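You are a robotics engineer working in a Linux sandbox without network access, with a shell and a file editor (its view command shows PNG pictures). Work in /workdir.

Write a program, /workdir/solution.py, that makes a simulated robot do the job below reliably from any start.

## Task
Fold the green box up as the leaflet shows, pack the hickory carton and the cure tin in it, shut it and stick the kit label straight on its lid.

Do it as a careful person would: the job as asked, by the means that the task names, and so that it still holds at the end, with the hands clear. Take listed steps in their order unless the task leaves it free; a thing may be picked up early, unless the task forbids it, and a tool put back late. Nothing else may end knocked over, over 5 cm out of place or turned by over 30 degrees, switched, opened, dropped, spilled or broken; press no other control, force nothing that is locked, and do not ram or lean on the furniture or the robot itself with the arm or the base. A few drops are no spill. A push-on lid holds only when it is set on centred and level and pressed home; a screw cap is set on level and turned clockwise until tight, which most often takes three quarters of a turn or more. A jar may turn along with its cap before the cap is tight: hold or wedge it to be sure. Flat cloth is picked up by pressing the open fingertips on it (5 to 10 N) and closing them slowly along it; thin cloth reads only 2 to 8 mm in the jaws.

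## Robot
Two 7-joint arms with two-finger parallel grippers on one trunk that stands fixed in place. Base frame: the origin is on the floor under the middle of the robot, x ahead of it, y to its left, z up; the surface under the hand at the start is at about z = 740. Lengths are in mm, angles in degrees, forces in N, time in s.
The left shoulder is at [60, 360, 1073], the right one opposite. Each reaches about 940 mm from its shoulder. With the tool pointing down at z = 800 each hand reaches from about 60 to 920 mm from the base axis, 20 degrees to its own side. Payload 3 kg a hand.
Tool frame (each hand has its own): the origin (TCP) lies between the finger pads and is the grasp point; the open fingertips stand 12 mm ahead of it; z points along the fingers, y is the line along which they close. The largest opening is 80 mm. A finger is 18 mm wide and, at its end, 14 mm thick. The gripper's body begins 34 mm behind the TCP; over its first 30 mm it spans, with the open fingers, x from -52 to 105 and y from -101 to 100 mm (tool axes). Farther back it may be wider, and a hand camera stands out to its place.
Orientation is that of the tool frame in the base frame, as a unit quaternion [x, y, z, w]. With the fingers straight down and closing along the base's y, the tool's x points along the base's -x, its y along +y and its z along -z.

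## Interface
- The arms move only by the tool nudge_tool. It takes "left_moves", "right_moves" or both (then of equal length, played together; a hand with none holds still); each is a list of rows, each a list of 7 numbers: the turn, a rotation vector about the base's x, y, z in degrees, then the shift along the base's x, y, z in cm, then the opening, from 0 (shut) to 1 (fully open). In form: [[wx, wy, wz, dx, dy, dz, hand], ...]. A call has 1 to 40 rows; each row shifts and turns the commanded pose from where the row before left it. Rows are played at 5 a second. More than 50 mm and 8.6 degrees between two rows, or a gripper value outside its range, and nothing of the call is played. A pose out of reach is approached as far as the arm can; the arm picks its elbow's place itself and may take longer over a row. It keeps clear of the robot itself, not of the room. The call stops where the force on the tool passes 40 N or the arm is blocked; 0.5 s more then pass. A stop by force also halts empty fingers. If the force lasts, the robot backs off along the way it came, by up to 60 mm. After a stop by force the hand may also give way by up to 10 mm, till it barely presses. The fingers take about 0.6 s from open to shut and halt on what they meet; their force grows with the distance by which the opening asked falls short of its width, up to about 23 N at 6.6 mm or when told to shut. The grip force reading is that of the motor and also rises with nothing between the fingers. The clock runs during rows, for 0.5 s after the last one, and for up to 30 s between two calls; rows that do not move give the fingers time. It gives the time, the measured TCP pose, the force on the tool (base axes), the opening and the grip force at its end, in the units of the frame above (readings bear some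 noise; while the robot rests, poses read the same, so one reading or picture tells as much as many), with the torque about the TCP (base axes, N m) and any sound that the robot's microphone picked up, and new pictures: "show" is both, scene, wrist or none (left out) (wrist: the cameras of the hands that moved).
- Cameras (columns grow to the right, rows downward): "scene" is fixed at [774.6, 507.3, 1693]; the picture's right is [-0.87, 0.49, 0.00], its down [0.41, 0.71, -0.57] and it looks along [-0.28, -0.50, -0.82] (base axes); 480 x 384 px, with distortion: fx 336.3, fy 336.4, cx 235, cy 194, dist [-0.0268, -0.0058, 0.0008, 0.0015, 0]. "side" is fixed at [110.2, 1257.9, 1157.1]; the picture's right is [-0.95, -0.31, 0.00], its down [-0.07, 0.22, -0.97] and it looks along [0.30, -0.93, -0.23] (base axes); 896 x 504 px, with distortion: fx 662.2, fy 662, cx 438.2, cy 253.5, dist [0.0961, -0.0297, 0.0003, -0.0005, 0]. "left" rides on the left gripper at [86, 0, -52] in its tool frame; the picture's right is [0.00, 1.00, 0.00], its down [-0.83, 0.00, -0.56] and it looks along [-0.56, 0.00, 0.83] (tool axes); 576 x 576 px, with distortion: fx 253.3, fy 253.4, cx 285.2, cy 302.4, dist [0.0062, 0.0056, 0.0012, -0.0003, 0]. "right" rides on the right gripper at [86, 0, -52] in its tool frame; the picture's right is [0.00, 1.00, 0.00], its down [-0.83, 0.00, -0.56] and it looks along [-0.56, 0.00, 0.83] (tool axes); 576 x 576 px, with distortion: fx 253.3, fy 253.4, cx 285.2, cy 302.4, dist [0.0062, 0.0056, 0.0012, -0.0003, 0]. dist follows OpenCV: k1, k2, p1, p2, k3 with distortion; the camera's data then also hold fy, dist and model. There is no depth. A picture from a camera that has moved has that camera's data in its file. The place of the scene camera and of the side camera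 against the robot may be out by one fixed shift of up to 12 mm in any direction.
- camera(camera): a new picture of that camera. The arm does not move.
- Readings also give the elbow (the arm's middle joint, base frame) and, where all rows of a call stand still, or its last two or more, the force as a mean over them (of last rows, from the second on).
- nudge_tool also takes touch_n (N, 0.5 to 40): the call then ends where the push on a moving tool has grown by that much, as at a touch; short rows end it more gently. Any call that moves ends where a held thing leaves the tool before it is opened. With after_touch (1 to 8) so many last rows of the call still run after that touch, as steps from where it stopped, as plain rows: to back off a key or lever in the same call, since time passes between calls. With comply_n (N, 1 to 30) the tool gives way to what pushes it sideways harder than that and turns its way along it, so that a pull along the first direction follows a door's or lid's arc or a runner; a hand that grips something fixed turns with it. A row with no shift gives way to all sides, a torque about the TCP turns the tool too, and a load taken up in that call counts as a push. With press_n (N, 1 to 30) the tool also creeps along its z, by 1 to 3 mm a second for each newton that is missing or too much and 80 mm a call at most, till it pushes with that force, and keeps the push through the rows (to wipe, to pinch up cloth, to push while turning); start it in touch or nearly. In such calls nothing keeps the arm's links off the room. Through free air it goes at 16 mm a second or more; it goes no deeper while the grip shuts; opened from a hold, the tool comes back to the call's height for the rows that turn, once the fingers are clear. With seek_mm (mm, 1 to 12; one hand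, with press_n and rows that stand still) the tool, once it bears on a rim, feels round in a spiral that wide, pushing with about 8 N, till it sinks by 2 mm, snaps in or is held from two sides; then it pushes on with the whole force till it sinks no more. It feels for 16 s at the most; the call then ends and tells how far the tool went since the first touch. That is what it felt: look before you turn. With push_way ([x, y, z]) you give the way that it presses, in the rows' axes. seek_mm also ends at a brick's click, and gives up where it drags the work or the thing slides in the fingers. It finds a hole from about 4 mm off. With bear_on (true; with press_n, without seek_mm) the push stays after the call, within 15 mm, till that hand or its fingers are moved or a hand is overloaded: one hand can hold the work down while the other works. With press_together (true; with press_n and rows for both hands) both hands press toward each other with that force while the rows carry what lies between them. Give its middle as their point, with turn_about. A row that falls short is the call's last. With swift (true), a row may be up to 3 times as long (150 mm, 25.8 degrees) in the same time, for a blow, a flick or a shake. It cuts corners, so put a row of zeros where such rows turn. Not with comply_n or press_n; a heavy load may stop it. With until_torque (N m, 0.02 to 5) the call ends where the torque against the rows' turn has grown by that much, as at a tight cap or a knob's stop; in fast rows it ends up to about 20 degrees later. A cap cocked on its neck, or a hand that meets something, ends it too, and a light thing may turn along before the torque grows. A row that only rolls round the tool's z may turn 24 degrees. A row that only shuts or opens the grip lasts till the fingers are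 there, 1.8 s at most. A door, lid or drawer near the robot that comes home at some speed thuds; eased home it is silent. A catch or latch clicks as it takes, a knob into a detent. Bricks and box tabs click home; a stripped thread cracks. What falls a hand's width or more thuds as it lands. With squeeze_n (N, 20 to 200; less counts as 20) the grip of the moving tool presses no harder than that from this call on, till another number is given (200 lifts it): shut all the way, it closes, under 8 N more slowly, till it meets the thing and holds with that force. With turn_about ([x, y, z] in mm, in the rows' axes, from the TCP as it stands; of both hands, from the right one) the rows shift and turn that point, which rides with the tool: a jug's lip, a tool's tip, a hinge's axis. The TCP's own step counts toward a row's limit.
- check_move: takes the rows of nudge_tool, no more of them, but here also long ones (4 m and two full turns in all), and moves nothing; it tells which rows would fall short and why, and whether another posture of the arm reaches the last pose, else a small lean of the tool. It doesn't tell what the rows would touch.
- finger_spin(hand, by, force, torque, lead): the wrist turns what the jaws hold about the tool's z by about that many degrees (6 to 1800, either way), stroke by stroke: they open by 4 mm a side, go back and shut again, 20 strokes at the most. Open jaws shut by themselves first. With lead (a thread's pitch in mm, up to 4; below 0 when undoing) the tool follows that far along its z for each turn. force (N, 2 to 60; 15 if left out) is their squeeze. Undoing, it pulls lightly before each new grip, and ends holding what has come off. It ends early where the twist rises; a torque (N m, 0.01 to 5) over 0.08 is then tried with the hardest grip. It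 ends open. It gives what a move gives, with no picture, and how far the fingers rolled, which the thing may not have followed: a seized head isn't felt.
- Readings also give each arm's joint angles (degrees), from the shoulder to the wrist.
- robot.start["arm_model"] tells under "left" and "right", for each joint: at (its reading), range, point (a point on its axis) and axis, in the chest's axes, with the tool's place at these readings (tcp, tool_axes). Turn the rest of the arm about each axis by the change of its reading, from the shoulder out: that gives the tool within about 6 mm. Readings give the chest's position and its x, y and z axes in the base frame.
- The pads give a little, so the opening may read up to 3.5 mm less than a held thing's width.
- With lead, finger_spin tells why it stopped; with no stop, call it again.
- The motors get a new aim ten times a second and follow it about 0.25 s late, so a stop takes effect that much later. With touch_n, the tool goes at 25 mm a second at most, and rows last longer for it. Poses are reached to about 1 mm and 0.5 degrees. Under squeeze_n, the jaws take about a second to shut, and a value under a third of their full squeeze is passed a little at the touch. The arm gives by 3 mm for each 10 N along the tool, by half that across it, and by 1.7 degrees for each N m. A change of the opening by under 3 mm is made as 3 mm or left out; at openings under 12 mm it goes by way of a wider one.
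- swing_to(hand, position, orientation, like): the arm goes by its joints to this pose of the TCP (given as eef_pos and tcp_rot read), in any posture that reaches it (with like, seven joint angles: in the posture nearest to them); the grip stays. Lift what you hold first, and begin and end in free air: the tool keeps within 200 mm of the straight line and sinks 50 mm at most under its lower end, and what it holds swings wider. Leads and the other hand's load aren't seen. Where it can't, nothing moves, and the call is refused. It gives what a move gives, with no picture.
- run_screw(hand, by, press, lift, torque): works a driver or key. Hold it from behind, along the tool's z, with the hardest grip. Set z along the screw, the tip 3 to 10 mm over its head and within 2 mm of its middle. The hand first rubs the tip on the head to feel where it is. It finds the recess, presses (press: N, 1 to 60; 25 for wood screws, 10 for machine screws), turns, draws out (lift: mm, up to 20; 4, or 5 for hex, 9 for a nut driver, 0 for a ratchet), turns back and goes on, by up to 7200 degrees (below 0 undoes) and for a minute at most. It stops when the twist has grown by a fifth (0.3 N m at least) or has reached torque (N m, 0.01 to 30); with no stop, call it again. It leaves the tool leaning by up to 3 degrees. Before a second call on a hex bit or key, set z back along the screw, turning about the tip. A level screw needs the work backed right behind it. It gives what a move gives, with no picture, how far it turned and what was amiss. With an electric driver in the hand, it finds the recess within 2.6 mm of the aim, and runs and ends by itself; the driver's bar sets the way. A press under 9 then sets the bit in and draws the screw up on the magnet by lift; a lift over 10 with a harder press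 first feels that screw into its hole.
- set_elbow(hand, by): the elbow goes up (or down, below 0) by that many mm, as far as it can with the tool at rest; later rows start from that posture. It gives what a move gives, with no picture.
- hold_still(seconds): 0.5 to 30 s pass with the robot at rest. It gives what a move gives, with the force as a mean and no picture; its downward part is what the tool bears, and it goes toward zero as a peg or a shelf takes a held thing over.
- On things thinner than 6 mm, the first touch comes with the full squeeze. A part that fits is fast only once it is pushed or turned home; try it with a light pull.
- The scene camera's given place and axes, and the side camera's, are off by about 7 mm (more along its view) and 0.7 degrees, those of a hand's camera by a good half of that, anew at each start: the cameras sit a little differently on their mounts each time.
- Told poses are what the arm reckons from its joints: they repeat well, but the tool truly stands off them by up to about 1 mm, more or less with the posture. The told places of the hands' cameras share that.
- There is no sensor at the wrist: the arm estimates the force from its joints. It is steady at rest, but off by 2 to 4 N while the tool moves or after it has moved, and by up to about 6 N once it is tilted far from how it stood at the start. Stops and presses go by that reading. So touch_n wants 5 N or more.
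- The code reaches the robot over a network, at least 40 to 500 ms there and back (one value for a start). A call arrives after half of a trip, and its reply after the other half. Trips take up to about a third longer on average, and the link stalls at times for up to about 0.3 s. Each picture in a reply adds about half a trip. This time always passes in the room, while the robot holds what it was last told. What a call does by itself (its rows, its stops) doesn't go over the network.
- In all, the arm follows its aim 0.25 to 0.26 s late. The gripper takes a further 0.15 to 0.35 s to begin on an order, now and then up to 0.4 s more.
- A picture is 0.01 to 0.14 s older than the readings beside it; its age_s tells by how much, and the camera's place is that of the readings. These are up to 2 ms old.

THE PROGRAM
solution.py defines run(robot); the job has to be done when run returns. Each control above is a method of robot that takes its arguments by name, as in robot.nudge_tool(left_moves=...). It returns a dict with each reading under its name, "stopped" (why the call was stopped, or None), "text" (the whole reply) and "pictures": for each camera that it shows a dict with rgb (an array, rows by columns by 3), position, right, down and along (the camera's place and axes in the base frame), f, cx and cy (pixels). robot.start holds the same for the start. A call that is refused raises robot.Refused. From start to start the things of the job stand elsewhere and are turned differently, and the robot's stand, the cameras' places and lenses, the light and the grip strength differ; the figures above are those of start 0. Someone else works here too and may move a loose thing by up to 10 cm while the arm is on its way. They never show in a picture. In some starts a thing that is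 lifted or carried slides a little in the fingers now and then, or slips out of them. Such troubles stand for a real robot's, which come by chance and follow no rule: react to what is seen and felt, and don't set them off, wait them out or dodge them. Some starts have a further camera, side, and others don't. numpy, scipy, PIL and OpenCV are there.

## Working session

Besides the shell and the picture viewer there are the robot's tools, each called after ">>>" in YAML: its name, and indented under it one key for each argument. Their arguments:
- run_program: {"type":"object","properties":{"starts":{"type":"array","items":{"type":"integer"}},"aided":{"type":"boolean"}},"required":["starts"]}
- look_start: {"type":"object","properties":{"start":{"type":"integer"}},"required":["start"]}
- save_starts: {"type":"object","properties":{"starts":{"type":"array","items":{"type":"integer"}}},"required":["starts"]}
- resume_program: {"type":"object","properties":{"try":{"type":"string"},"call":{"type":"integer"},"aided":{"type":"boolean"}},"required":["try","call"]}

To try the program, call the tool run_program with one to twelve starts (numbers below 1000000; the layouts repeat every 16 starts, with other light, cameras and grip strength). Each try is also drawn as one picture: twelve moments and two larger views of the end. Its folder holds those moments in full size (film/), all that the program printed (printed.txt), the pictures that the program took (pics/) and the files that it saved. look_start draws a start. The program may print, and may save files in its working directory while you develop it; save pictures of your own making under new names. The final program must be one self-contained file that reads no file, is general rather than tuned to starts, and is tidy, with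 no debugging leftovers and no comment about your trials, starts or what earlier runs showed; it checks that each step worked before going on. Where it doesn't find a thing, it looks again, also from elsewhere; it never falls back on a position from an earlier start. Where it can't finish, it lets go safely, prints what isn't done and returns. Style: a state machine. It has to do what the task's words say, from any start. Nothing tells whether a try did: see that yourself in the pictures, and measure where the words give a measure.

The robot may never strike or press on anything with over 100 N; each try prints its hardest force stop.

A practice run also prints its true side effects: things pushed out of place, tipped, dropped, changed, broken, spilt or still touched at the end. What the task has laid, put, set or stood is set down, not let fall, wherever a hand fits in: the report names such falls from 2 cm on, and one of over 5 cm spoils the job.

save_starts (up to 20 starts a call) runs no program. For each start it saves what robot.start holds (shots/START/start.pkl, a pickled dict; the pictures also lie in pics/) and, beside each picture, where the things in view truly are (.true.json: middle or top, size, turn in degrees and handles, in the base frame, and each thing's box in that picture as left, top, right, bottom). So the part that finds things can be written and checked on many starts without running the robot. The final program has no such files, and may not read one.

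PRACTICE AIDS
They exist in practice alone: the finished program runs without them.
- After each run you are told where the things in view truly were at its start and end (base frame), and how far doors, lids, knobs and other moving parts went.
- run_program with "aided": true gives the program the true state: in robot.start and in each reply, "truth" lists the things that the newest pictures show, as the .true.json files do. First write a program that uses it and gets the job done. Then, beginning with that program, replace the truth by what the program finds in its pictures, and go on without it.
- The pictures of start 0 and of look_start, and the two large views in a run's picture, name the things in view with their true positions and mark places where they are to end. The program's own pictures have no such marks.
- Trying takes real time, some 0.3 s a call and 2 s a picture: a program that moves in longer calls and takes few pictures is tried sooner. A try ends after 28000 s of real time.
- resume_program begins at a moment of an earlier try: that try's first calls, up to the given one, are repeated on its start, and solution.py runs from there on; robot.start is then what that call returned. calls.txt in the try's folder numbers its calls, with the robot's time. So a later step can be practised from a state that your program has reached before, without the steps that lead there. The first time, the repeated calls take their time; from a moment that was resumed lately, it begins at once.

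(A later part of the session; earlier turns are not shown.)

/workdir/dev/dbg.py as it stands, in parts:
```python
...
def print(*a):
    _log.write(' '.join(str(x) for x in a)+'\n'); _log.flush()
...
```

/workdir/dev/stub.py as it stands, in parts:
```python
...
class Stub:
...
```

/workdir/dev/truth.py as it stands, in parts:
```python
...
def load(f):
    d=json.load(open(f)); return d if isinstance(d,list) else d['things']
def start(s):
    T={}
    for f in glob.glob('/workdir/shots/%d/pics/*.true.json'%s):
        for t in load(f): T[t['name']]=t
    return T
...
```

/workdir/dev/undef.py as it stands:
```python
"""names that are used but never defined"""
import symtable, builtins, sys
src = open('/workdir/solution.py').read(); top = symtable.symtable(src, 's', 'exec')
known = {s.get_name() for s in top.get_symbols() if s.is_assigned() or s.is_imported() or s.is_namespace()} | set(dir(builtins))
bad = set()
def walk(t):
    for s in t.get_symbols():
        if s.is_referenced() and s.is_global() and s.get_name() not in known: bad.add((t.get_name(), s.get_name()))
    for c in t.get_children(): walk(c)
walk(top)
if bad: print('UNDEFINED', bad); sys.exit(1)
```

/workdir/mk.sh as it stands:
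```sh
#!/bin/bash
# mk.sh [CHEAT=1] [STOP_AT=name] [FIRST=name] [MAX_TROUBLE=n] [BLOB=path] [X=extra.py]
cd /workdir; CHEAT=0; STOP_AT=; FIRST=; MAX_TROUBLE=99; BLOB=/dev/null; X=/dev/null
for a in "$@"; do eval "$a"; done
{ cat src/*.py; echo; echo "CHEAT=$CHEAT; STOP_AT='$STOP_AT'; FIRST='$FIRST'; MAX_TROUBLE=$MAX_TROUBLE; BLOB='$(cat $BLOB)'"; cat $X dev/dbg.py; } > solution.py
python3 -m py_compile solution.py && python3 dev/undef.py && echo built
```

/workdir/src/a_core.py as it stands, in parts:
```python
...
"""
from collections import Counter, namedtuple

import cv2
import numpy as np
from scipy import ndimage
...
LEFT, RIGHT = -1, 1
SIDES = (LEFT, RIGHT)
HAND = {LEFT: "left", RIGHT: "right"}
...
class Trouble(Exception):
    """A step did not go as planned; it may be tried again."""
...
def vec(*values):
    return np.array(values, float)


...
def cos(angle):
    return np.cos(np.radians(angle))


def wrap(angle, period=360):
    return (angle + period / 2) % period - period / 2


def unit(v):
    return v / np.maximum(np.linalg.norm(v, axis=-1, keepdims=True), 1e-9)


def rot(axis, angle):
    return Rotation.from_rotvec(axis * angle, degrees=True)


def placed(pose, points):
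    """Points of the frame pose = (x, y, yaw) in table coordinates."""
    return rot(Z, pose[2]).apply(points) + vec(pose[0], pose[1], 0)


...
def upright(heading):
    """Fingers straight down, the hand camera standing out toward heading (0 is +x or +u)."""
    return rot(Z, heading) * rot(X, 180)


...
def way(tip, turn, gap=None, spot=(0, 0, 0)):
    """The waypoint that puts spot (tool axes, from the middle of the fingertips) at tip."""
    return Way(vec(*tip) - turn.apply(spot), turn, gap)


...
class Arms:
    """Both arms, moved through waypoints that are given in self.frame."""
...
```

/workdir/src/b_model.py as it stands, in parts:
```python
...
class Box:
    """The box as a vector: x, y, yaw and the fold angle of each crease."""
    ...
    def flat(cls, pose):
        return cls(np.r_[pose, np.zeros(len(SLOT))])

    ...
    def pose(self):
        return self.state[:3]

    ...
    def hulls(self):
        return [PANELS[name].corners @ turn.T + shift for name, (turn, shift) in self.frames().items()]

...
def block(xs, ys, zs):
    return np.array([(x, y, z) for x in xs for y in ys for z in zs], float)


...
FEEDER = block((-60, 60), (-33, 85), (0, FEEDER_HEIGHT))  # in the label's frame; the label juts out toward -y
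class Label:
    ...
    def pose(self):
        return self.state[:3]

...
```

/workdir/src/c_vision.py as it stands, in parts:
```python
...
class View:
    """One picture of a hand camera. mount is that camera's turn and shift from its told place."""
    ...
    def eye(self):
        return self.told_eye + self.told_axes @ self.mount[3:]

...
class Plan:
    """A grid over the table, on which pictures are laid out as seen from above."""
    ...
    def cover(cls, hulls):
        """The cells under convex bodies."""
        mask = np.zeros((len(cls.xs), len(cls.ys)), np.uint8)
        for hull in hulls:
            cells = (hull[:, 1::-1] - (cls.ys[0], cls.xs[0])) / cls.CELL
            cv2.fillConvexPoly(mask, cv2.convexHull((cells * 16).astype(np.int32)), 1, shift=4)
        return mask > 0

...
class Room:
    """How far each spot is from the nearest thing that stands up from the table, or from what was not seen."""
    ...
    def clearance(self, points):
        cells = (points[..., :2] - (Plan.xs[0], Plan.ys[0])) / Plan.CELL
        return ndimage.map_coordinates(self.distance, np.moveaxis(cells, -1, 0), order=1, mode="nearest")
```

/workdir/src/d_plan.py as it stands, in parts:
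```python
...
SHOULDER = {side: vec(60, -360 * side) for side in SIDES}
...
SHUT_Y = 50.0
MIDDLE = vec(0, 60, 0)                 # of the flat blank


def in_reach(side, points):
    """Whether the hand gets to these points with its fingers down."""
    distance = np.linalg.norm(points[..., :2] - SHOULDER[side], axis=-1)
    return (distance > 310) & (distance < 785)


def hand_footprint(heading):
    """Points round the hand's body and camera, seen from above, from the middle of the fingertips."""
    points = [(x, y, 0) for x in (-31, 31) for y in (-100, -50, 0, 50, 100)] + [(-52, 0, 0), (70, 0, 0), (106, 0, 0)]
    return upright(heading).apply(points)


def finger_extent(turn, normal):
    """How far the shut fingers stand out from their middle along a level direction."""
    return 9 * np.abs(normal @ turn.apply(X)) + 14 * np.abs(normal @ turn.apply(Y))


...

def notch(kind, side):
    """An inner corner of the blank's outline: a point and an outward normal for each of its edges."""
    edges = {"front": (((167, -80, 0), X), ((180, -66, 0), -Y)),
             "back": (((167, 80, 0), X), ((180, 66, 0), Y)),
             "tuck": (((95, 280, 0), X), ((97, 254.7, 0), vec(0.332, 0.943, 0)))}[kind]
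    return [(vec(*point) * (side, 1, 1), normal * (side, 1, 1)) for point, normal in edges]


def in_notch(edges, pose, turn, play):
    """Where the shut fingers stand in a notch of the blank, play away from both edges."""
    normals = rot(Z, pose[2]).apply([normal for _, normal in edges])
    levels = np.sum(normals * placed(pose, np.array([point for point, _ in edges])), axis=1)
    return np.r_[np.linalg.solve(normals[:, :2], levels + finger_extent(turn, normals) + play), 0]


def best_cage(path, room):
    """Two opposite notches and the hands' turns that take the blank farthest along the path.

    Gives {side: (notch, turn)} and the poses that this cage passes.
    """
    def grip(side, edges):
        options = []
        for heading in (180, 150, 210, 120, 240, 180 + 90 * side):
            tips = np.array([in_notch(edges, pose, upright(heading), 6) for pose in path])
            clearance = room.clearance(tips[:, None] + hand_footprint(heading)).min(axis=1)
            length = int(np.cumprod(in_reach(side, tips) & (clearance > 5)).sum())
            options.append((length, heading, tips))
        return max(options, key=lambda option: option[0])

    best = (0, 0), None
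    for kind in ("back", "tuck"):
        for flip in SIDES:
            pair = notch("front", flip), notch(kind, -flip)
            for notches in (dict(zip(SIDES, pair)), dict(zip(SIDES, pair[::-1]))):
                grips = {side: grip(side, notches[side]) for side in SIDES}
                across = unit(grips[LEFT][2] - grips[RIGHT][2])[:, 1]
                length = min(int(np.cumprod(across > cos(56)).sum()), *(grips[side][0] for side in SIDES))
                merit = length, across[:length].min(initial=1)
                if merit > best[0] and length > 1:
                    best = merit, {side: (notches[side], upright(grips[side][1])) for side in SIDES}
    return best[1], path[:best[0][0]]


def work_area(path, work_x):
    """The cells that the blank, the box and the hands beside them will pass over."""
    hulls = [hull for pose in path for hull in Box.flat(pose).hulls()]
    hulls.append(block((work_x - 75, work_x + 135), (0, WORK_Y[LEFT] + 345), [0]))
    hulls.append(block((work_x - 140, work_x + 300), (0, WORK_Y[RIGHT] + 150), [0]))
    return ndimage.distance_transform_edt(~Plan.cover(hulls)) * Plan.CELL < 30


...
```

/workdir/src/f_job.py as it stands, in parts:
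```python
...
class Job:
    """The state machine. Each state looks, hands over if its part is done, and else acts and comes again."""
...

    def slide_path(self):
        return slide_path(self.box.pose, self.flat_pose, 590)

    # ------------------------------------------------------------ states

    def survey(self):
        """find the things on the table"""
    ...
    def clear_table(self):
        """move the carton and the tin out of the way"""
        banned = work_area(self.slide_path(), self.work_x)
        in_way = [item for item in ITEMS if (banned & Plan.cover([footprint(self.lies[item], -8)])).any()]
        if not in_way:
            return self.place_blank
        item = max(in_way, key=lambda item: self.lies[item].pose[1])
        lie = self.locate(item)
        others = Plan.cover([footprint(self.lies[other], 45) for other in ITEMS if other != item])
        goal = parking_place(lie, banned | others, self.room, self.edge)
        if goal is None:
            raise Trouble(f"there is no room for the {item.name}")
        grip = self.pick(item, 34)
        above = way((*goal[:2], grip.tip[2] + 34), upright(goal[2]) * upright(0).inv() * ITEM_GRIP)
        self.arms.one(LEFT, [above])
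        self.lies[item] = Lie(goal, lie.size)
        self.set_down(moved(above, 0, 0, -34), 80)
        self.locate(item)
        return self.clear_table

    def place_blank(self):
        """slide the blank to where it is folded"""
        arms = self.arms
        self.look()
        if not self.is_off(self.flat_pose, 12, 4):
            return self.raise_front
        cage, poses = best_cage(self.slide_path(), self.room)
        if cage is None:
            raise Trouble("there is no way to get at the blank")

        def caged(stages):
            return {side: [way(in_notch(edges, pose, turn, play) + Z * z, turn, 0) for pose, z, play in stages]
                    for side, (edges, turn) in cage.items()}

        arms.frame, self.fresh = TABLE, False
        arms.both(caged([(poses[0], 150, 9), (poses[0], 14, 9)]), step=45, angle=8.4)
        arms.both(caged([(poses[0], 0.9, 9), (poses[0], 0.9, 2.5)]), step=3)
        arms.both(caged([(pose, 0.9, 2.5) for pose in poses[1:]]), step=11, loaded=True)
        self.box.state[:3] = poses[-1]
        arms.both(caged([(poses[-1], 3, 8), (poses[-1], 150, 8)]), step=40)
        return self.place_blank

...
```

```bash
cd /workdir; ls runs | tail -8; ls shots; cat > tmp/c12.py <<'EOF'
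exec(open('/workdir/dev/off.py').read())
sys.path.insert(0,'/workdir/dev'); from stub import Stub
k=int(sys.argv[1]); rs = pickle.load(open('/workdir/runs/078_start%d/survey.pkl' % k, 'rb')); r = Stub(k); job = Job(r); shots = iter(rs[1:])
def snap(self, paths):
    x = next(shots, None)
    return [View(Arms(types.SimpleNamespace(start=x)), s, self.mounts[s]) for s in paths] if x else []
Job.snap = snap
job.survey()
print(job.box.pose, job.edge, job.label.pose, job.flat_pose)
path = job.slide_path()
im = np.clip(job.room.distance*2+60,0,255).astype(np.uint8); im = cv2.cvtColor(im, cv2.COLOR_GRAY2RGB); im[job.room.distance<0]=(120,0,0)
im[Plan.cover(job.box.hulls())] = (0,160,0)
im[Plan.cover(Box.flat(job.flat_pose).hulls())] //= 2
cv2.imwrite('/workdir/tmp/a.png', cv2.resize(im[::-1, ::-1, ::-1], None, fx=2.5, fy=2.5, interpolation=cv2.INTER_NEAREST))
for kind in ('back','tuck'):
  for flip in SIDES:
    pair = notch("front", flip), notch(kind, -flip)
    for side in SIDES:
      for nm, edges in zip(('front%d'%flip, kind+str(-flip)), pair):
        out=[]
        for heading in (180,150,210,120,240,180+90*side):
            tips = np.array([in_notch(edges, pose, upright(heading), 6) for pose in path])
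            cl = job.room.clearance(tips[:, None] + hand_footprint(heading)).min(axis=1)
            out.append((heading, int(cl[0]), int(np.cumprod(in_reach(side, tips) & (cl > 5)).sum())))
        print(HAND[side], nm, tips[0][:2], int(np.linalg.norm(tips[0][:2]-SHOULDER[side])), out)
print(len(path))
EOF
python3 tmp/c12.py 12
```

```text
077_start5
077_start6
077_start7
078_start12
078_start14
078_start15
078_start2
078_start6
0
1
10
11
12
13
14
15
16
17
18
19
2
20
21
22
23
24
25
26
27
28
29
3
30
31
32
4
45
5
6
61
7
77
8
9
[721.4  80.7  70.2] 436.0 [ 699.2 -275.1  -53.5] [601. 120. -90.]
left front-1 [ 741.2 -124.4] 835 [(180, -31, 0), (150, -35, 0), (210, -20, 0), (120, -2, 0), (240, -10, 0), (90, -1, 0)]
left back1 [701.6 285.9] 645 [(180, 132, 42), (150, 143, 42), (210, 129, 42), (120, 140, 42), (240, 144, 42), (90, 131, 42)]
right front-1 [ 741.2 -124.4] 720 [(180, -31, 0), (150, -35, 0), (210, -20, 0), (120, -2, 0), (240, -10, 0), (270, -34, 0)]
right back1 [701.6 285.9] 910 [(180, 132, 0), (150, 143, 0), (210, 129, 0), (120, 140, 0), (240, 144, 0), (270, 146, 0)]
left front1 [867.6 226. ] 818 [(180, 28, 0), (150, 11, 0), (210, -9, 0), (120, -4, 0), (240, 1, 0), (90, -5, 0)]
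left back-1 [575.2 -64.5] 667 [(180, 63, 42), (150, 103, 42), (210, 66, 42), (120, 109, 42), (240, 65, 42), (90, 94, 42)]
right front1 [867.6 226. ] 997 [(180, 28, 0), (150, 11, 0), (210, -9, 0), (120, -4, 0), (240, 1, 0), (270, -5, 0)]
right back-1 [575.2 -64.5] 593 [(180, 63, 30), (150, 103, 30), (210, 66, 30), (120, 109, 30), (240, 65, 30), (270, 87, 30)]
left front-1 [ 741.2 -124.4] 835 [(180, -31, 0), (150, -35, 0), (210, -20, 0), (120, -2, 0), (240, -10, 0), (90, -1, 0)]
left tuck1 [503.8 280.7] 450 [(180, 189, 29), (150, 186, 29), (210, 229, 29), (120, 183, 29), (240, 240, 29), (90, 211, 29)]
right front-1 [ 741.2 -124.4] 720 [(180, -31, 0), (150, -35, 0), (210, -20, 0), (120, -2, 0), (240, -10, 0), (270, -34, 0)]
right tuck1 [503.8 280.7] 779 [(180, 189, 6), (150, 186, 6), (210, 229, 6), (120, 183, 6), (240, 240, 6), (270, 217, 6)]
left front1 [867.6 226. ] 818 [(180, 28, 0), (150, 11, 0), (210, -9, 0), (120, -4, 0), (240, 1, 0), (90, -5, 0)]
left tuck-1 [428.8  64.9] 472 [(180, 255, 40), (150, 302, 39), (210, 249, 40), (120, 303, 39), (240, 253, 39), (90, 271, 39)]
right front1 [867.6 226. ] 997 [(180, 28, 0), (150, 11, 0), (210, -9, 0), (120, -4, 0), (240, 1, 0), (270, -5, 0)]
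right tuck-1 [428.8  64.9] 562 [(180, 255, 18), (150, 302, 18), (210, 249, 18), (120, 303, 18), (240, 253, 18), (270, 271, 18)]
42
```

View /workdir/tmp/a.png

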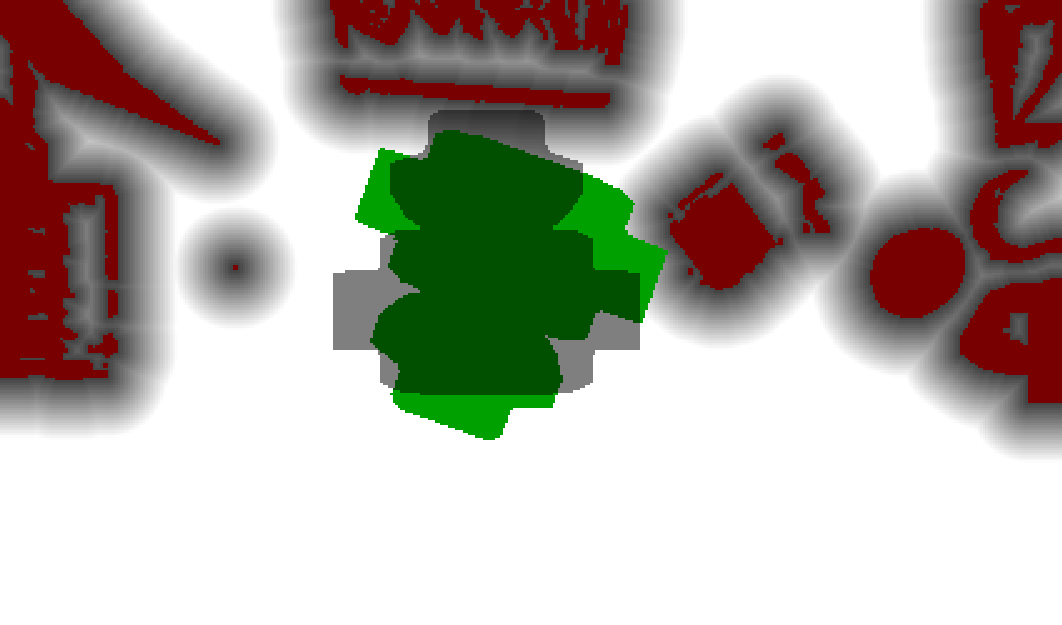

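```bash
cd /workdir; python3 - <<'EOF'
import re
p='src/d_plan.py'; s=open(p).read()
s=s.replace('''             "tuck": (((95''','''             "wing": (((142, 126.6, 0), vec(0.073, 0.997, 0)), ((130, 153, 0), vec(0.843, -0.539, 0))),
             "tuck": (((95''')
s=s.replace('''    for kind in ("back", "tuck"):
        for flip in SIDES:
            pair = notch("front", flip), notch(kind, -flip)
''','''    for near, far in (("front", "back"), ("front", "tuck"), ("wing", "wing")):
        for flip in SIDES:
            pair = notch(near, flip), notch(far, -flip)
''')
open(p,'w').write(s)
EOF
for k in 12 2 6 14 15; do python3 dev/dry.py $k 2>&1 | tail -5 | cut -c1-1500; echo; done
```

```text
survey 0 0 None  | clear_table 4 13 [721.  81.  70.] [array([671., 467., -23.]), array([502., 338., -60.])] | clear_table 15 27 [721.  81.  70.] [array([760., 448., 180.]), array([502., 338., -60.])] | clear_table 26 44 [721.  81.  70.] [array([760., 448., 180.]), array([512., 524., 180.])] | place_blank 26 44 [721.  81.  70.]  | place_blank 31 60 [625.  72.  36.]  | place_blank 36 76 [577.  61. -12.]  | place_blank 41 97 [601. 120. -90.]  | raise_front 42 102 [601. 120. -90.]  | raise_front 66 142 [601. 120. -90.]  | raise_back 67 147 [601. 120. -90.]  | raise_back 81 174 [521. 120. -90.]  | raise_back 90 198 [521. 120. -90.]  | fold_ears 91 202 [521. 120. -90.]  | fold_ears 101 230 [521. 120. -90.]  | fold_ears 115 265 [521. 205. -90.]  | roll_right 116 268 [521. 205. -90.]  | roll_right 126 290 [521. 205. -90.]  | home False
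roll_right 152 338 [521. 205. -90.]  | roll_left 153 341 [521. 205. -90.]  | roll_left 166 366 [521. 120. -90.]  | home False
roll_left 191 412 [521. 120. -90.]  | pack 192 415 [521. 120. -90.]  | pack 203 436 [521. 120. -90.]  | pack 215 459 [521. 120. -90.]  | fold_wings 216 463 [521. 120. -90.]  | fold_wings 222 475 [521. 205. -90.]  | fold_wings 235 503 [521. 205. -90.]  | fold_wings 248 530 [521. 205. -90.]  | fold_tuck 249 532 [521. 205. -90.]  | fold_tuck 263 562 [511.  50. -90.]  | shut 264 567 [511.  50. -90.]  | shut 281 601 [511.  50. -90.]  | stick_label 282 604 [511.  50. -90.]  | finish 310 657 [511.  50. -90.]  | 
calls 311 rows 2521 time 659.6999999999999

survey 0 0 None  | clear_table 4 13 [ 400.  124. -127.] [array([596., 422., -60.]), array([337., 431.,  83.])] | clear_table 15 34 [ 400.  124. -127.] [array([596., 422., -60.]), array([336., 456.,  90.])] | clear_table 26 51 [ 400.  124. -127.] [array([668., 444.,  90.]), array([336., 456.,  90.])] | place_blank 26 51 [ 400.  124. -127.]  | place_blank 31 67 [401. 120. -90.]  | raise_front 32 71 [401. 120. -90.]  | raise_front 56 111 [401. 120. -90.]  | raise_back 57 116 [401. 120. -90.]  | raise_back 71 142 [411. 120. -90.]  | raise_back 80 167 [411. 120. -90.]  | fold_ears 81 171 [411. 120. -90.]  | fold_ears 94 201 [471. 120. -90.]  | fold_ears 108 236 [471. 205. -90.]  | roll_right 109 240 [471. 205. -90.]  | roll_right 119 261 [471. 205. -90.]  | home False
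roll_right 145 309 [471. 205. -90.]  | roll_left 146 313 [471. 205. -90.]  | roll_left 159 338 [471. 120. -90.]  | home False
roll_left 184 383 [471. 120. -90.]  | pack 185 387 [471. 120. -90.]  | pack 196 410 [471. 120. -90.]  | pack 208 436 [471. 120. -90.]  | fold_wings 209 441 [471. 120. -90.]  | fold_wings 215 452 [471. 205. -90.]  | fold_wings 228 481 [471. 205. -90.]  | fold_wings 241 507 [471. 205. -90.]  | fold_tuck 242 509 [471. 205. -90.]  | fold_tuck 256 540 [461.  50. -90.]  | shut 257 544 [461.  50. -90.]  | shut 274 578 [461.  50. -90.]  | stick_label 275 581 [461.  50. -90.]  | finish 303 634 [461.  50. -90.]  | 
calls 304 rows 2423 time 636.6000000000001

survey 0 0 None  | clear_table 4 13 [521.  25. -56.] [array([564., 283., -84.]), array([509., 396., -11.])] | clear_table 15 30 [521.  25. -56.] [array([564., 283., -84.]), array([696., 432.,  90.])] | clear_table 26 49 [521.  25. -56.] [array([800., 444.,  90.]), array([696., 432.,  90.])] | place_blank 26 49 [521.  25. -56.]  | place_blank 31 65 [549. 120. -90.]  | raise_front 32 69 [549. 120. -90.]  | raise_front 56 109 [549. 120. -90.]  | raise_back 57 114 [549. 120. -90.]  | raise_back 71 141 [500. 120. -90.]  | raise_back 80 165 [500. 120. -90.]  | fold_ears 81 169 [500. 120. -90.]  | fold_ears 91 196 [500. 120. -90.]  | fold_ears 105 231 [500. 205. -90.]  | roll_right 106 235 [500. 205. -90.]  | roll_right 116 256 [500. 205. -90.]  | home False
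roll_right 142 304 [500. 205. -90.]  | roll_left 143 308 [500. 205. -90.]  | roll_left 156 333 [500. 120. -90.]  | home False
roll_left 181 378 [500. 120. -90.]  | pack 182 382 [500. 120. -90.]  | pack 193 405 [500. 120. -90.]  | pack 205 432 [500. 120. -90.]  | fold_wings 206 436 [500. 120. -90.]  | fold_wings 212 447 [500. 205. -90.]  | fold_wings 225 476 [500. 205. -90.]  | fold_wings 238 502 [500. 205. -90.]  | fold_tuck 239 505 [500. 205. -90.]  | fold_tuck 253 535 [490.  50. -90.]  | shut 254 539 [490.  50. -90.]  | shut 271 573 [490.  50. -90.]  | stick_label 272 576 [490.  50. -90.]  | finish 300 630 [490.  50. -90.]  | 
calls 301 rows 2412 time 632.9000000000001

survey 0 0 None  | clear_table 4 13 [633.  55. 105.] [array([715., 601.,  50.]), array([573., 352., -81.])] | clear_table 15 30 [633.  55. 105.] [array([715., 601.,  50.]), array([552., 524., 180.])] | place_blank 15 30 [633.  55. 105.]  | place_blank 20 47 [633. 161. 134.]  | place_blank 25 61 [617. 174. 153.]  | place_blank 30 73 [617. 174. 153.]  | place_blank 35 85 [617. 174. 153.]  | place_blank 40 97 [617. 174. 153.]  | place_blank 45 109 [617. 174. 153.]  | Not done: gave up at the step 'slide the blank to where it is folded' and did not go on.

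calls 52 rows 499 time 125.80000000000004

survey 0 0 None  | clear_table 4 13 [512. -95.  81.] [array([475., 315.,  40.]), array([388., 196., -90.])] | clear_table 15 32 [512. -95.  81.] [array([696., 444.,  90.]), array([388., 196., -90.])] | clear_table 26 52 [512. -95.  81.] [array([696., 444.,  90.]), array([360., 484., 225.])] | place_blank 26 52 [512. -95.  81.]  | place_blank 32 76 [522.  61.  12.]  | place_blank 37 92 [497.  61. -12.]  | place_blank 42 110 [449. 120. -90.]  | raise_front 43 114 [449. 120. -90.]  | raise_front 67 154 [449. 120. -90.]  | raise_back 68 159 [449. 120. -90.]  | raise_back 82 185 [459. 120. -90.]  | raise_back 91 210 [459. 120. -90.]  | fold_ears 92 214 [459. 120. -90.]  | fold_ears 105 244 [500. 120. -90.]  | fold_ears 119 279 [500. 205. -90.]  | roll_right 120 282 [500. 205. -90.]  | roll_right 130 304 [500. 205. -90.]  | home False
roll_right 156 352 [500. 205. -90.]  | roll_left 157 355 [500. 205. -90.]  | roll_left 170 380 [500. 120. -90.]  | home False
roll_left 195 426 [500. 120. -90.]  | pack 196 429 [500. 120. -90.]  | pack 207 453 [500. 120. -90.]  | pack 219 477 [500. 120. -90.]  | fold_wings 220 481 [500. 120. -90.]  | fold_wings 226 492 [500. 205. -90.]  | fold_wings 239 521 [500. 205. -90.]  | fold_wings 252 548 [500. 205. -90.]  | fold_tuck 253 550 [500. 205. -90.]  | fold_tuck 267 580 [490.  50. -90.]  | shut 268 584 [490.  50. -90.]  | shut 285 618 [490.  50. -90.]  | stick_label 286 621 [490.  50. -90.]  | finish 314 676 [490.  50. -90.]  | 
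calls 315 rows 2607 time 678.8999999999997
```

```bash
cd /workdir; sed -i 's/^path = job.slide_path()/if len(sys.argv)>2: job.box.state[:3]=list(map(float,sys.argv[2:5]))\npath = job.slide_path()/; s/for kind in (.back.,.tuck.):/for near,kind in (("front","back"),("front","tuck"),("wing","wing")):/; s/notch("front", flip)/notch(near, flip)/; s/.front%d.%flip/near+str(flip)/' tmp/c12.py; python3 tmp/c12.py 14 617 174 153
```

```text
[633.4  54.8 104.6] 388.0 [ 566.2 -253.5  -58.5] [553. 120. -90.]
left front-1 [825.1 164.9] 789 [(180, 7, 0), (150, -11, 0), (210, 1, 0), (120, -11, 0), (240, -3, 0), (90, 4, 0)]
left back1 [408.9 183.1] 391 [(180, 268, 20), (150, 289, 22), (210, 272, 20), (120, 320, 28), (240, 279, 24), (90, 314, 28)]
right front-1 [825.1 164.9] 927 [(180, 7, 0), (150, -11, 0), (210, 1, 0), (120, -11, 0), (240, -3, 0), (270, 4, 0)]
right back1 [408.9 183.1] 645 [(180, 268, 20), (150, 289, 22), (210, 272, 20), (120, 320, 28), (240, 279, 24), (270, 279, 20)]
left front1 [487.3 337. ] 427 [(180, 175, 28), (150, 164, 28), (210, 219, 28), (120, 161, 28), (240, 222, 28), (90, 188, 28)]
left back-1 [746.7  11. ] 770 [(180, 74, 28), (150, 54, 28), (210, 76, 28), (120, 21, 3), (240, 35, 4), (90, 21, 4)]
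right front1 [487.3 337. ] 817 [(180, 175, 0), (150, 164, 0), (210, 219, 0), (120, 161, 0), (240, 222, 0), (270, 188, 0)]
right back-1 [746.7  11. ] 780 [(180, 74, 2), (150, 54, 2), (210, 76, 2), (120, 21, 2), (240, 35, 2), (270, 21, 2)]
left front-1 [825.1 164.9] 789 [(180, 7, 0), (150, -11, 0), (210, 1, 0), (120, -11, 0), (240, -3, 0), (90, 4, 0)]
left tuck1 [389.2 -14.2] 498 [(180, 118, 7), (150, 159, 10), (210, 114, 7), (120, 161, 10), (240, 110, 7), (90, 134, 11)]
right front-1 [825.1 164.9] 927 [(180, 7, 0), (150, -11, 0), (210, 1, 0), (120, -11, 0), (240, -3, 0), (270, 4, 0)]
right tuck1 [389.2 -14.2] 477 [(180, 118, 7), (150, 159, 10), (210, 114, 7), (120, 161, 10), (240, 110, 7), (270, 134, 9)]
left front1 [487.3 337. ] 427 [(180, 175, 28), (150, 164, 28), (210, 219, 28), (120, 161, 28), (240, 222, 28), (90, 188, 28)]
left tuck-1 [ 601.3 -115.7] 720 [(180, -32, 0), (150, -36, 0), (210, -24, 0), (120, 1, 0), (240, -13, 0), (90, -8, 0)]
right front1 [487.3 337. ] 817 [(180, 175, 0), (150, 164, 0), (210, 219, 0), (120, 161, 0), (240, 222, 0), (270, 188, 0)]
right tuck-1 [ 601.3 -115.7] 593 [(180, -32, 0), (150, -36, 0), (210, -24, 0), (120, 1, 0), (240, -13, 0), (270, -40, 0)]
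left wing-1 [684.5 -24. ] 733 [(180, 51, 28), (150, 59, 28), (210, 78, 28), (120, 51, 28), (240, 49, 28), (90, 86, 28)]
left wing1 [415.9 111.6] 433 [(180, 205, 18), (150, 231, 20), (210, 205, 18), (120, 249, 28), (240, 210, 28), (90, 243, 28)]
right wing-1 [684.5 -24. ] 709 [(180, 51, 7), (150, 59, 7), (210, 78, 7), (120, 51, 7), (240, 49, 7), (270, 79, 7)]
right wing1 [415.9 111.6] 590 [(180, 205, 18), (150, 231, 20), (210, 205, 18), (120, 249, 28), (240, 210, 28), (270, 215, 17)]
left wing1 [415.9 111.6] 433 [(180, 205, 18), (150, 231, 20), (210, 205, 18), (120, 249, 28), (240, 210, 28), (90, 243, 28)]
left wing-1 [684.5 -24. ] 733 [(180, 51, 28), (150, 59, 28), (210, 78, 28), (120, 51, 28), (240, 49, 28), (90, 86, 28)]
right wing1 [415.9 111.6] 590 [(180, 205, 18), (150, 231, 20), (210, 205, 18), (120, 249, 28), (240, 210, 28), (270, 215, 17)]
right wing-1 [684.5 -24. ] 709 [(180, 51, 7), (150, 59, 7), (210, 78, 7), (120, 51, 7), (240, 49, 7), (270, 79, 7)]
28
```

View /workdir/tmp/a.png

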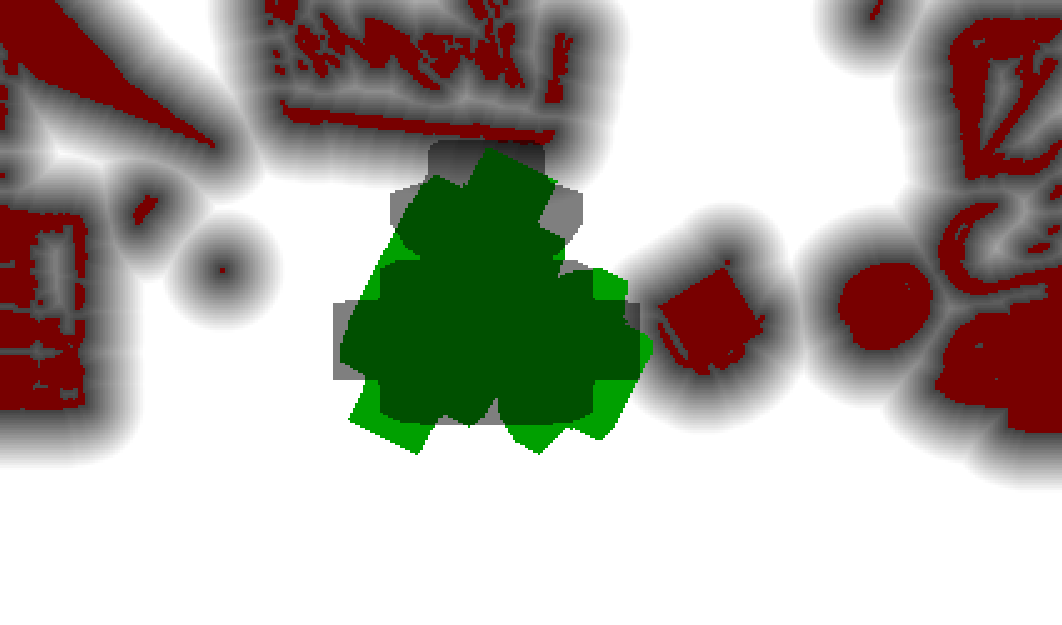

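```bash
cd /workdir; python3 - <<'EOF'
p='src/d_plan.py'; s=open(p).read()
a=s.index('def slide_path'); b=s.index('def notch')
s=s[:a]+'''def slide_paths(start, goal):
    """Ways for the flat blank, as poses: over to where it can turn freely, round, and on to its goal."""
    turn = wrap(goal[2] - start[2])
    first, last = placed(start, MIDDLE) + Z * start[2], placed(goal, MIDDLE) + Z * (start[2] + turn)
    paths = []
    for nearer in (0, 25, 50, 75, 100):
        pivot = last - X * nearer
        keys = [first, pivot - Z * turn, pivot, last] if abs(turn) > 45 or nearer else [first, last]
        path = np.vstack([first] + [np.linspace(old, new, int(np.linalg.norm((new - old) / (20, 20, 5))) + 2)[1:]
                                    for old, new in zip(keys, keys[1:])])
        paths.append(path - rot(Z, path[:, 2:]).apply(MIDDLE))
    return paths


'''+s[b:]
a=s.index('def in_notch'); b=s.index('def work_area')
s=s[:a]+'''def in_notch(edges, poses, turn, play):
    """Where the shut fingers stand in a notch of the blank at these poses, play away from both edges."""
    yaws = rot(Z, poses[:, 2:])
    normals = np.stack([yaws.apply(normal) for _, normal in edges], axis=1)
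    points = np.stack([yaws.apply(point) + poses * (1, 1, 0) for point, _ in edges], axis=1)
    levels = np.sum(normals * points, axis=2) + finger_extent(turn, normals) + play
    return np.linalg.solve(normals[..., :2], levels[..., None])[..., 0] @ np.eye(2, 3)


def best_cage(paths, room, edge):
    """Two opposite notches and the hands' turns that take the blank nearest to its goal.

    Gives {side: (notch, turn)} and the poses that this cage passes, or None.
    """
    def grip(path, side, edges):
        options = []
        for heading in (180, 150, 210, 120, 240, 180 + 90 * side):
            tips = in_notch(edges, path, upright(heading), 6)
            clearance = room.clearance(tips[:, None] + hand_footprint(heading)).min(axis=1)
            usable = in_reach(side, tips) & (clearance > 5) & (tips[:, 0] > edge + 10)
            options.append((int(np.cumprod(usable).sum()), heading, tips))
        return max(options, key=lambda option: option[0])

    def remaining(path, index):
        return np.linalg.norm((path[-1] - path[index]) / (8, 8, 1))

    best = remaining(paths[0], 0) - 1, None
    for (rank, path), (near, far), flip, order in product(enumerate(paths), CAGES, SIDES, (1, -1)):
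        notches = dict(zip(SIDES, (notch(near, flip), notch(far, -flip))[::order]))
        grips = {side: grip(path, side, notches[side]) for side in SIDES}
        across = unit(grips[LEFT][2] - grips[RIGHT][2])[:, 1]
        length = min(int(np.cumprod(across > cos(58)).sum()), *(grips[side][0] for side in SIDES))
        if length > 1:
            cost = remaining(path, length - 1) + 0.2 * rank + 0.3 * (1 - across[:length].min())
            if cost < best[0]:
                best = cost, ({side: (notches[side], upright(grips[side][1])) for side in SIDES}, path[:length])
    return best[1]


'''+s[b:]
s=s.replace('''MIDDLE = vec(0, 60, 0)                 # of the flat blank
''','''MIDDLE = vec(0, 60, 0)                 # of the flat blank
CAGES = (("front", "back"), ("front", "tuck"), ("wing", "wing"))  # notches on opposite sides that hold the blank
''')
s=s.replace('def work_area(path, work_x)','def work_area(paths, work_x)').replace('for pose in path for hull','for pose in np.vstack(paths[::2]) for hull')
open(p,'w').write(s)
p='src/a_core.py'; s=open(p).read()
s=s.replace("namedtuple\n\nimport cv2","namedtuple\nfrom itertools import product\n\nimport cv2"); open(p,'w').write(s)
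p='src/f_job.py'; s=open(p).read()
s=s.replace('''    def slide_path(self):
        return slide_path(self.box.pose, self.flat_pose, 590)

''','')
s=s.replace('work_area(self.slide_path(), self.work_x)','work_area(slide_paths(self.box.pose, self.flat_pose), self.work_x)')
s=s.replace('''        cage, poses = best_cage(self.slide_path(), self.room)
        if cage is None:
            raise Trouble("there is no way to get at the blank")
''','''        plan = best_cage(slide_paths(self.box.pose, self.flat_pose), self.room, self.edge)
        if plan is None:
            raise Trouble("there is no way to get at the blank")
        cage, poses = plan
''')
s=s.replace('way(in_notch(edges, pose, turn, play) + Z * z','way(in_notch(edges, pose[None], turn, play)[0] + Z * z')
open(p,'w').write(s)
EOF
cat > tmp/c16.py <<'EOF'
exec(open('/workdir/dev/off.py').read())
L="""406,74,-97|275|393,-383,-61;488,8,-87|325|603,-306,-118;398,124,-126|240|327,-272,-113;435,110,-120|240|498,-247,-116;593,122,172|390|553,-361,-128;469,20,-125|275|367,-332,-78;520,25,-56|380|519,-405,-93;492,143,-93|315|486,-283,-123;512,53,-118|380|685,-276,-65;527,-30,-64|320|452,-319,-111;510,-61,-108|315|633,-425,-74;464,-93,-114|340|452,-461,-85;722,80,70|440|699,-276,-54;557,101,-84|380|673,-256,-63;633,55,105|385|566,-254,-58;512,-95,81|280|573,-451,-89"""
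for k,l in enumerate(L.split(';')):
  for de in (-8,8):
    b,e,lb=[vec(*map(float,x.split(','))) for x in l.split('|')]; e=e[0]
    room=Room.__new__(Room); taken=Plan.cover([placed(lb,FEEDER*1.1), block((e+498,1090),(-100,380),[0]), block((e+100,e+400),(590,880),[0])])
    room.distance=(ndimage.distance_transform_edt(~taken) - ndimage.distance_transform_edt(taken)) * Plan.CELL
    e+=de; goal=vec(e+165,120,-90); out=[]; t=time.time()
    for i in range(7):
        if np.linalg.norm(b[:2]-goal[:2])<12 and abs(wrap(b[2]-goal[2]))<4: out.append('OK'); break
        r=best_cage(slide_paths(b,goal),room,e)
        if r is None: out.append('NONE'); break
        b=r[1][-1]; out.append(b.round())
    print(k,*out,'%.1fs'%(time.time()-t))
EOF
python3 tmp/c16.py
```

```text
0 [432. 120. -90.] OK 0.1s
0 [448. 120. -90.] OK 0.1s
1 [482. 120. -90.] OK 0.1s
1 [498. 120. -90.] OK 0.1s
2 [397. 120. -90.] OK 0.1s
2 [413. 120. -90.] OK 0.1s
3 [397. 120. -90.] OK 0.1s
3 [413. 120. -90.] OK 0.1s
4 [497. 125. 265.] [547. 120. 270.] OK 0.2s
4 [514. 130. 260.] [563. 120. 270.] OK 0.2s
5 [432. 120. -90.] OK 0.1s
5 [448. 120. -90.] OK 0.1s
6 [537. 120. -90.] OK 0.1s
6 [553. 120. -90.] OK 0.1s
7 [472. 120. -90.] OK 0.1s
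7 [488. 120. -90.] OK 0.1s
8 [537. 120. -90.] OK 0.1s
8 [553. 120. -90.] OK 0.1s
9 [477. 120. -90.] OK 0.1s
9 [493. 120. -90.] OK 0.1s
10 [472. 120. -90.] OK 0.1s
10 [488. 120. -90.] OK 0.1s
11 [497. 120. -90.] OK 0.1s
11 [513. 120. -90.] OK 0.1s
12 [667.  71.  36.] [644.  61. -12.] NONE 0.3s
12 [683.  71.  36.] [660.  61. -12.] NONE 0.3s
13 [537. 120. -90.] OK 0.1s
13 [553. 120. -90.] OK 0.1s
14 [612. 168. 144.] [569. 177. 163.] NONE 0.3s
14 [628. 168. 144.] [560. 177. 163.] NONE 0.3s
15 [480.  61.   8.] [485.  61. -12.] [437. 120. -90.] OK 0.3s
15 [496.  61.   8.] [501.  61. -12.] [453. 120. -90.] OK 0.3s
```

```bash
cd /workdir; python3 - <<'EOF'
p='src/d_plan.py'; s=open(p).read()
a=s.index('def best_cage'); b=s.index('def work_area')
s=s[:a]+'''def run_lengths(flags):
    """For each entry, how many in a row are set from there on."""
    stops = np.where(np.r_[flags, False], len(flags), np.arange(len(flags) + 1))
    return np.minimum.accumulate(stops[::-1])[:0:-1] - np.arange(len(flags))


def cages_along(path, room):
    """Cover a path with cages: a finger of each hand in two opposite notches of the blank.

    Gives, for each stretch, {side: (notch, turn)} and its poses. The last may end short of the goal.
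    """
    options = []
    for (near, far), flip, order in product(CAGES, SIDES, (1, -1)):
        notches = dict(zip(SIDES, (notch(near, flip), notch(far, -flip))[::order]))
        turns, lengths, tips = {}, {}, {}
        for side in SIDES:
            turns[side], runs = [], []
            for heading in (180 + 90 * side, 240, 120, 210, 150, 180)[::-1]:
                tips[side] = in_notch(notches[side], path, upright(heading), 6)
                clearance = room.clearance(tips[side][:, None] + hand_footprint(heading)).min(axis=1)
                turns[side].append(upright(heading))
                runs.append(run_lengths(in_reach(side, tips[side]) & (clearance > 5)))
            lengths[side] = np.array(runs)
        across = unit(tips[LEFT] - tips[RIGHT])[:, 1]
        length = np.min([run_lengths(across > cos(58))] + [lengths[side].max(axis=0) for side in SIDES], axis=0)
        options.append((length + 0.5 * across, notches, turns, lengths))
    stretches, first = [], 0
    while first < len(path) - 1:
        merit, notches, turns, lengths = max(options, key=lambda option: option[0][first])
        count = int(merit[first])
        if count < 2:
            break
        cage = {side: (notches[side], turns[side][np.argmax(lengths[side][:, first] >= count)]) for side in SIDES}
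        stretches.append((cage, path[first:first + count]))
        first += count - 1
    return stretches


def next_cage(paths, room):
    """The first stretch of the best of these paths; None if the hands cannot get at the blank."""
    def cost(plan):
        rank, stretches = plan
        return np.linalg.norm((stretches[-1][1][-1] - paths[rank][-1]) / (8, 8, 1)) + len(stretches) + 0.3 * rank

    plans = [(rank, stretches) for rank, path in enumerate(paths) if (stretches := cages_along(path, room))]
    return min(plans, key=cost)[1][0] if plans else None


'''+s[b:]
s=s.replace('(180 + 90 * side, 240, 120, 210, 150, 180)[::-1]','(180, 150, 210, 120, 240, 180 + 90 * side)')
s=s.replace('''CAGES = (("front", "back"), ("front", "tuck"), ("wing", "wing"))  # notches on opposite sides that hold the blank
''','''CAGES = (("front", "back"), ("front", "tuck"), ("front", "wing"), ("wing", "wing"))
''')
open(p,'w').write(s)
p='src/f_job.py'; s=open(p).read()
s=s.replace('best_cage(slide_paths(self.box.pose, self.flat_pose), self.room, self.edge)','next_cage(slide_paths(self.box.pose, self.flat_pose), self.room)')
open(p,'w').write(s)
EOF
sed -i 's/best_cage(slide_paths(b,goal),room,e)/next_cage(slide_paths(b,goal),room)/' tmp/c16.py; python3 tmp/c16.py | grep -E '^(4|12|14|15|2|11) '; python3 --version; for k in 12 14 15; do python3 dev/dry.py $k 2>&1 | tr '|' '\n' | grep -E 'place|clear|Not|Error' ; done
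```

```text
2 [397. 120. -90.] OK 0.2s
2 [413. 120. -90.] OK 0.2s
4 [549. 135. 255.] [547. 120. 270.] OK 0.3s
4 [566. 140. 250.] [563. 120. 270.] OK 0.3s
11 [497. 120. -90.] OK 0.2s
11 [513. 120. -90.] OK 0.2s
12 [667.  71.  36.] [619.  61. -12.] [597. 120. -90.] OK 0.5s
12 [658.  71.  36.] [610.  61. -12.] [613. 120. -90.] OK 0.5s
14 [609. 180. 173.] [584. 177. 197.] [542. 120. 270.] OK 0.5s
14 [630. 179. 168.] [605. 179. 192.] [558. 120. 270.] OK 0.5s
15 [500.  60.   3.] [437. 120. -90.] OK 0.4s
15 [516.  60.   3.] [453. 120. -90.] OK 0.4s
Python 3.13.15
 clear_table 4 13 [721.  81.  70.] [array([671., 467., -23.]), array([502., 338., -60.])] 
 clear_table 15 27 [721.  81.  70.] [array([760., 448., 180.]), array([502., 338., -60.])] 
 clear_table 26 44 [721.  81.  70.] [array([760., 448., 180.]), array([512., 524., 180.])] 
 place_blank 26 44 [721.  81.  70.]  
 place_blank 31 59 [671.  72.  36.]  
 place_blank 36 76 [618.  63. -17.]  
 place_blank 41 96 [601. 120. -90.]  
 clear_table 4 13 [633.  55. 105.] [array([715., 601.,  50.]), array([573., 352., -81.])] 
 clear_table 15 30 [633.  55. 105.] [array([715., 601.,  50.]), array([552., 524., 180.])] 
 place_blank 15 30 [633.  55. 105.]  
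 place_blank 20 47 [656. 161. 134.]  
 place_blank 25 65 [621. 180. 173.]  
 place_blank 30 78 [600. 179. 192.]  
 place_blank 35 97 [553. 120. 270.]  
 clear_table 4 13 [512. -95.  81.] [array([475., 315.,  40.]), array([388., 196., -90.])] 
 clear_table 15 32 [512. -95.  81.] [array([696., 444.,  90.]), array([388., 196., -90.])] 
 clear_table 26 52 [512. -95.  81.] [array([696., 444.,  90.]), array([360., 484., 225.])] 
 place_blank 26 52 [512. -95.  81.]  
 place_blank 32 77 [512.  60.   3.]  
 place_blank 37 99 [449. 120. -90.]  
```

```bash
cd /workdir; ./mk.sh CHEAT=1 MAX_TROUBLE=1
```

```text
built
```

>>> run_program:
  starts: [13]
  aided: true

```text
start 13: the program ran to its end; ended at 183 s after 63 calls; force stops 0; side effects: none; picture: runs/079_start13/film.png
truly, at the start (base frame, mm): green box middle [557.0, 101.0, 741.0], turned -84.0 degrees; hickory carton middle [721.0, 413.0, 750.0], turned -80.0 degrees; green box inside top [561.0, 101.0, 743.0], turned -84.0 degrees; cure tin middle [501.0, 439.0, 750.0], turned 119.0 degrees; kit label middle [673.0, -256.0, 815.0], turned -63.0 degrees; green box right wall top middle [577.0, -75.0, 741.0], turned to 0.0 degrees (shut 90.0, open 0.0); green box right inner wall middle [581.0, -110.0, 741.0], turned to 0.0 degrees (shut 90.0, open 0.0); green box right outer wall middle [573.0, -40.0, 741.0], turned to 0.0 degrees (shut 90.0, open 0.0); green box right front ear middle [475.0, -44.0, 741.0], turned to -0.0 degrees (shut 90.0, open 0.0); green box right back ear middle [669.0, -23.0, 741.0], turned to 0.0 degrees (shut 90.0, open 0.0); label feeder middle [697.0, -245.0, 777.0], turned -63.0 degrees; green box front wall middle [459.0, 90.0, 741.0], turned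 to 0.0 degrees (shut 90.0, open 0.0); green box back wall middle [656.0, 111.0, 741.0], turned to -0.0 degrees (shut 90.0, open 0.0); green box left inner wall middle [534.0, 311.0, 741.0], turned to 0.0 degrees (shut 90.0, open 0.0); green box right lid wing middle [767.0, 2.0, 741.0], turned to 0.0 degrees (shut 90.0, open 0.0); green box left wall top middle [538.0, 276.0, 741.0], turned to 0.0 degrees (shut 90.0, open 0.0)
truly, at the end (base frame, mm): green box middle [545.0, 108.0, 742.0], turned -87.0 degrees; hickory carton middle [723.0, 415.0, 750.0], turned 0.0 degrees; green box inside top [549.0, 108.0, 743.0], turned -87.0 degrees; cure tin middle [500.0, 524.0, 750.0], turned 180.0 degrees; kit label middle [673.0, -256.0, 815.0], turned -63.0 degrees; green box right back ear middle [649.0, -22.0, 741.0], turned to 0.0 degrees (shut 90.0, open 0.0); green box left lid wing middle [737.0, 239.0, 741.0], turned to 0.0 degrees (shut 90.0, open 0.0); green box left back ear middle [636.0, 247.0, 742.0], turned to 0.0 degrees (shut 90.0, open 0.0); green box right lid wing middle [748.0, -4.0, 742.0], turned to 0.0 degrees (shut 90.0, open 0.0); green box right outer wall middle [551.0, -33.0, 742.0], turned to -0.0 degrees (shut 90.0, open 0.0); green box right wall top middle [553.0, -69.0, 742.0], turned to 0.0 degrees (shut 90.0, open 0.0); label feeder middle [697.0, -245.0, 777.0], turned -63.0 degrees; green box back wall middle [644.0, 113.0, 741.0], turned to -0.0 degrees (shut 90.0, open 0.0); green box right inner wall middle [555.0, -104.0, 742.0], turned to 0.0 degrees (shut 90.0, open 0.0); green box left outer wall middle [538.0, 249.0, 742.0], turned to -0.0 degrees (shut 90.0, open 0.0); green box left wall top middle [536.0, 285.0, 742.0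], turned to 0.0 degrees (shut 90.0, open 0.0)
truly, parts that move: green box right wall top turns from 90 (shut) to 0 (open) degrees: 0 at the start, 0 to 0 on the way, 0 at the end; green box right inner wall turns from 90 (shut) to 0 (open) degrees: 0 at the start, 0 to 0 on the way, 0 at the end; green box right outer wall turns from 90 (shut) to 0 (open) degrees: 0 at the start, 0 to 0 on the way, -0 at the end; green box right front ear turns from 90 (shut) to 0 (open) degrees: -0 at the start, -0 to -0 on the way, 0 at the end; green box right back ear turns from 90 (shut) to 0 (open) degrees: 0 at the start, 0 to 0 on the way, 0 at the end; green box front wall turns from 90 (shut) to 0 (open) degrees: 0 at the start, 0 to 0 on the way, 0 at the end; green box back wall turns from 90 (shut) to 0 (open) degrees: -0 at the start, -0 to -0 on the way, -0 at the end; green box left inner wall turns from 90 (shut) to 0 (open) degrees: 0 at the start, 0 to 0 on the way, 0 at the end
```

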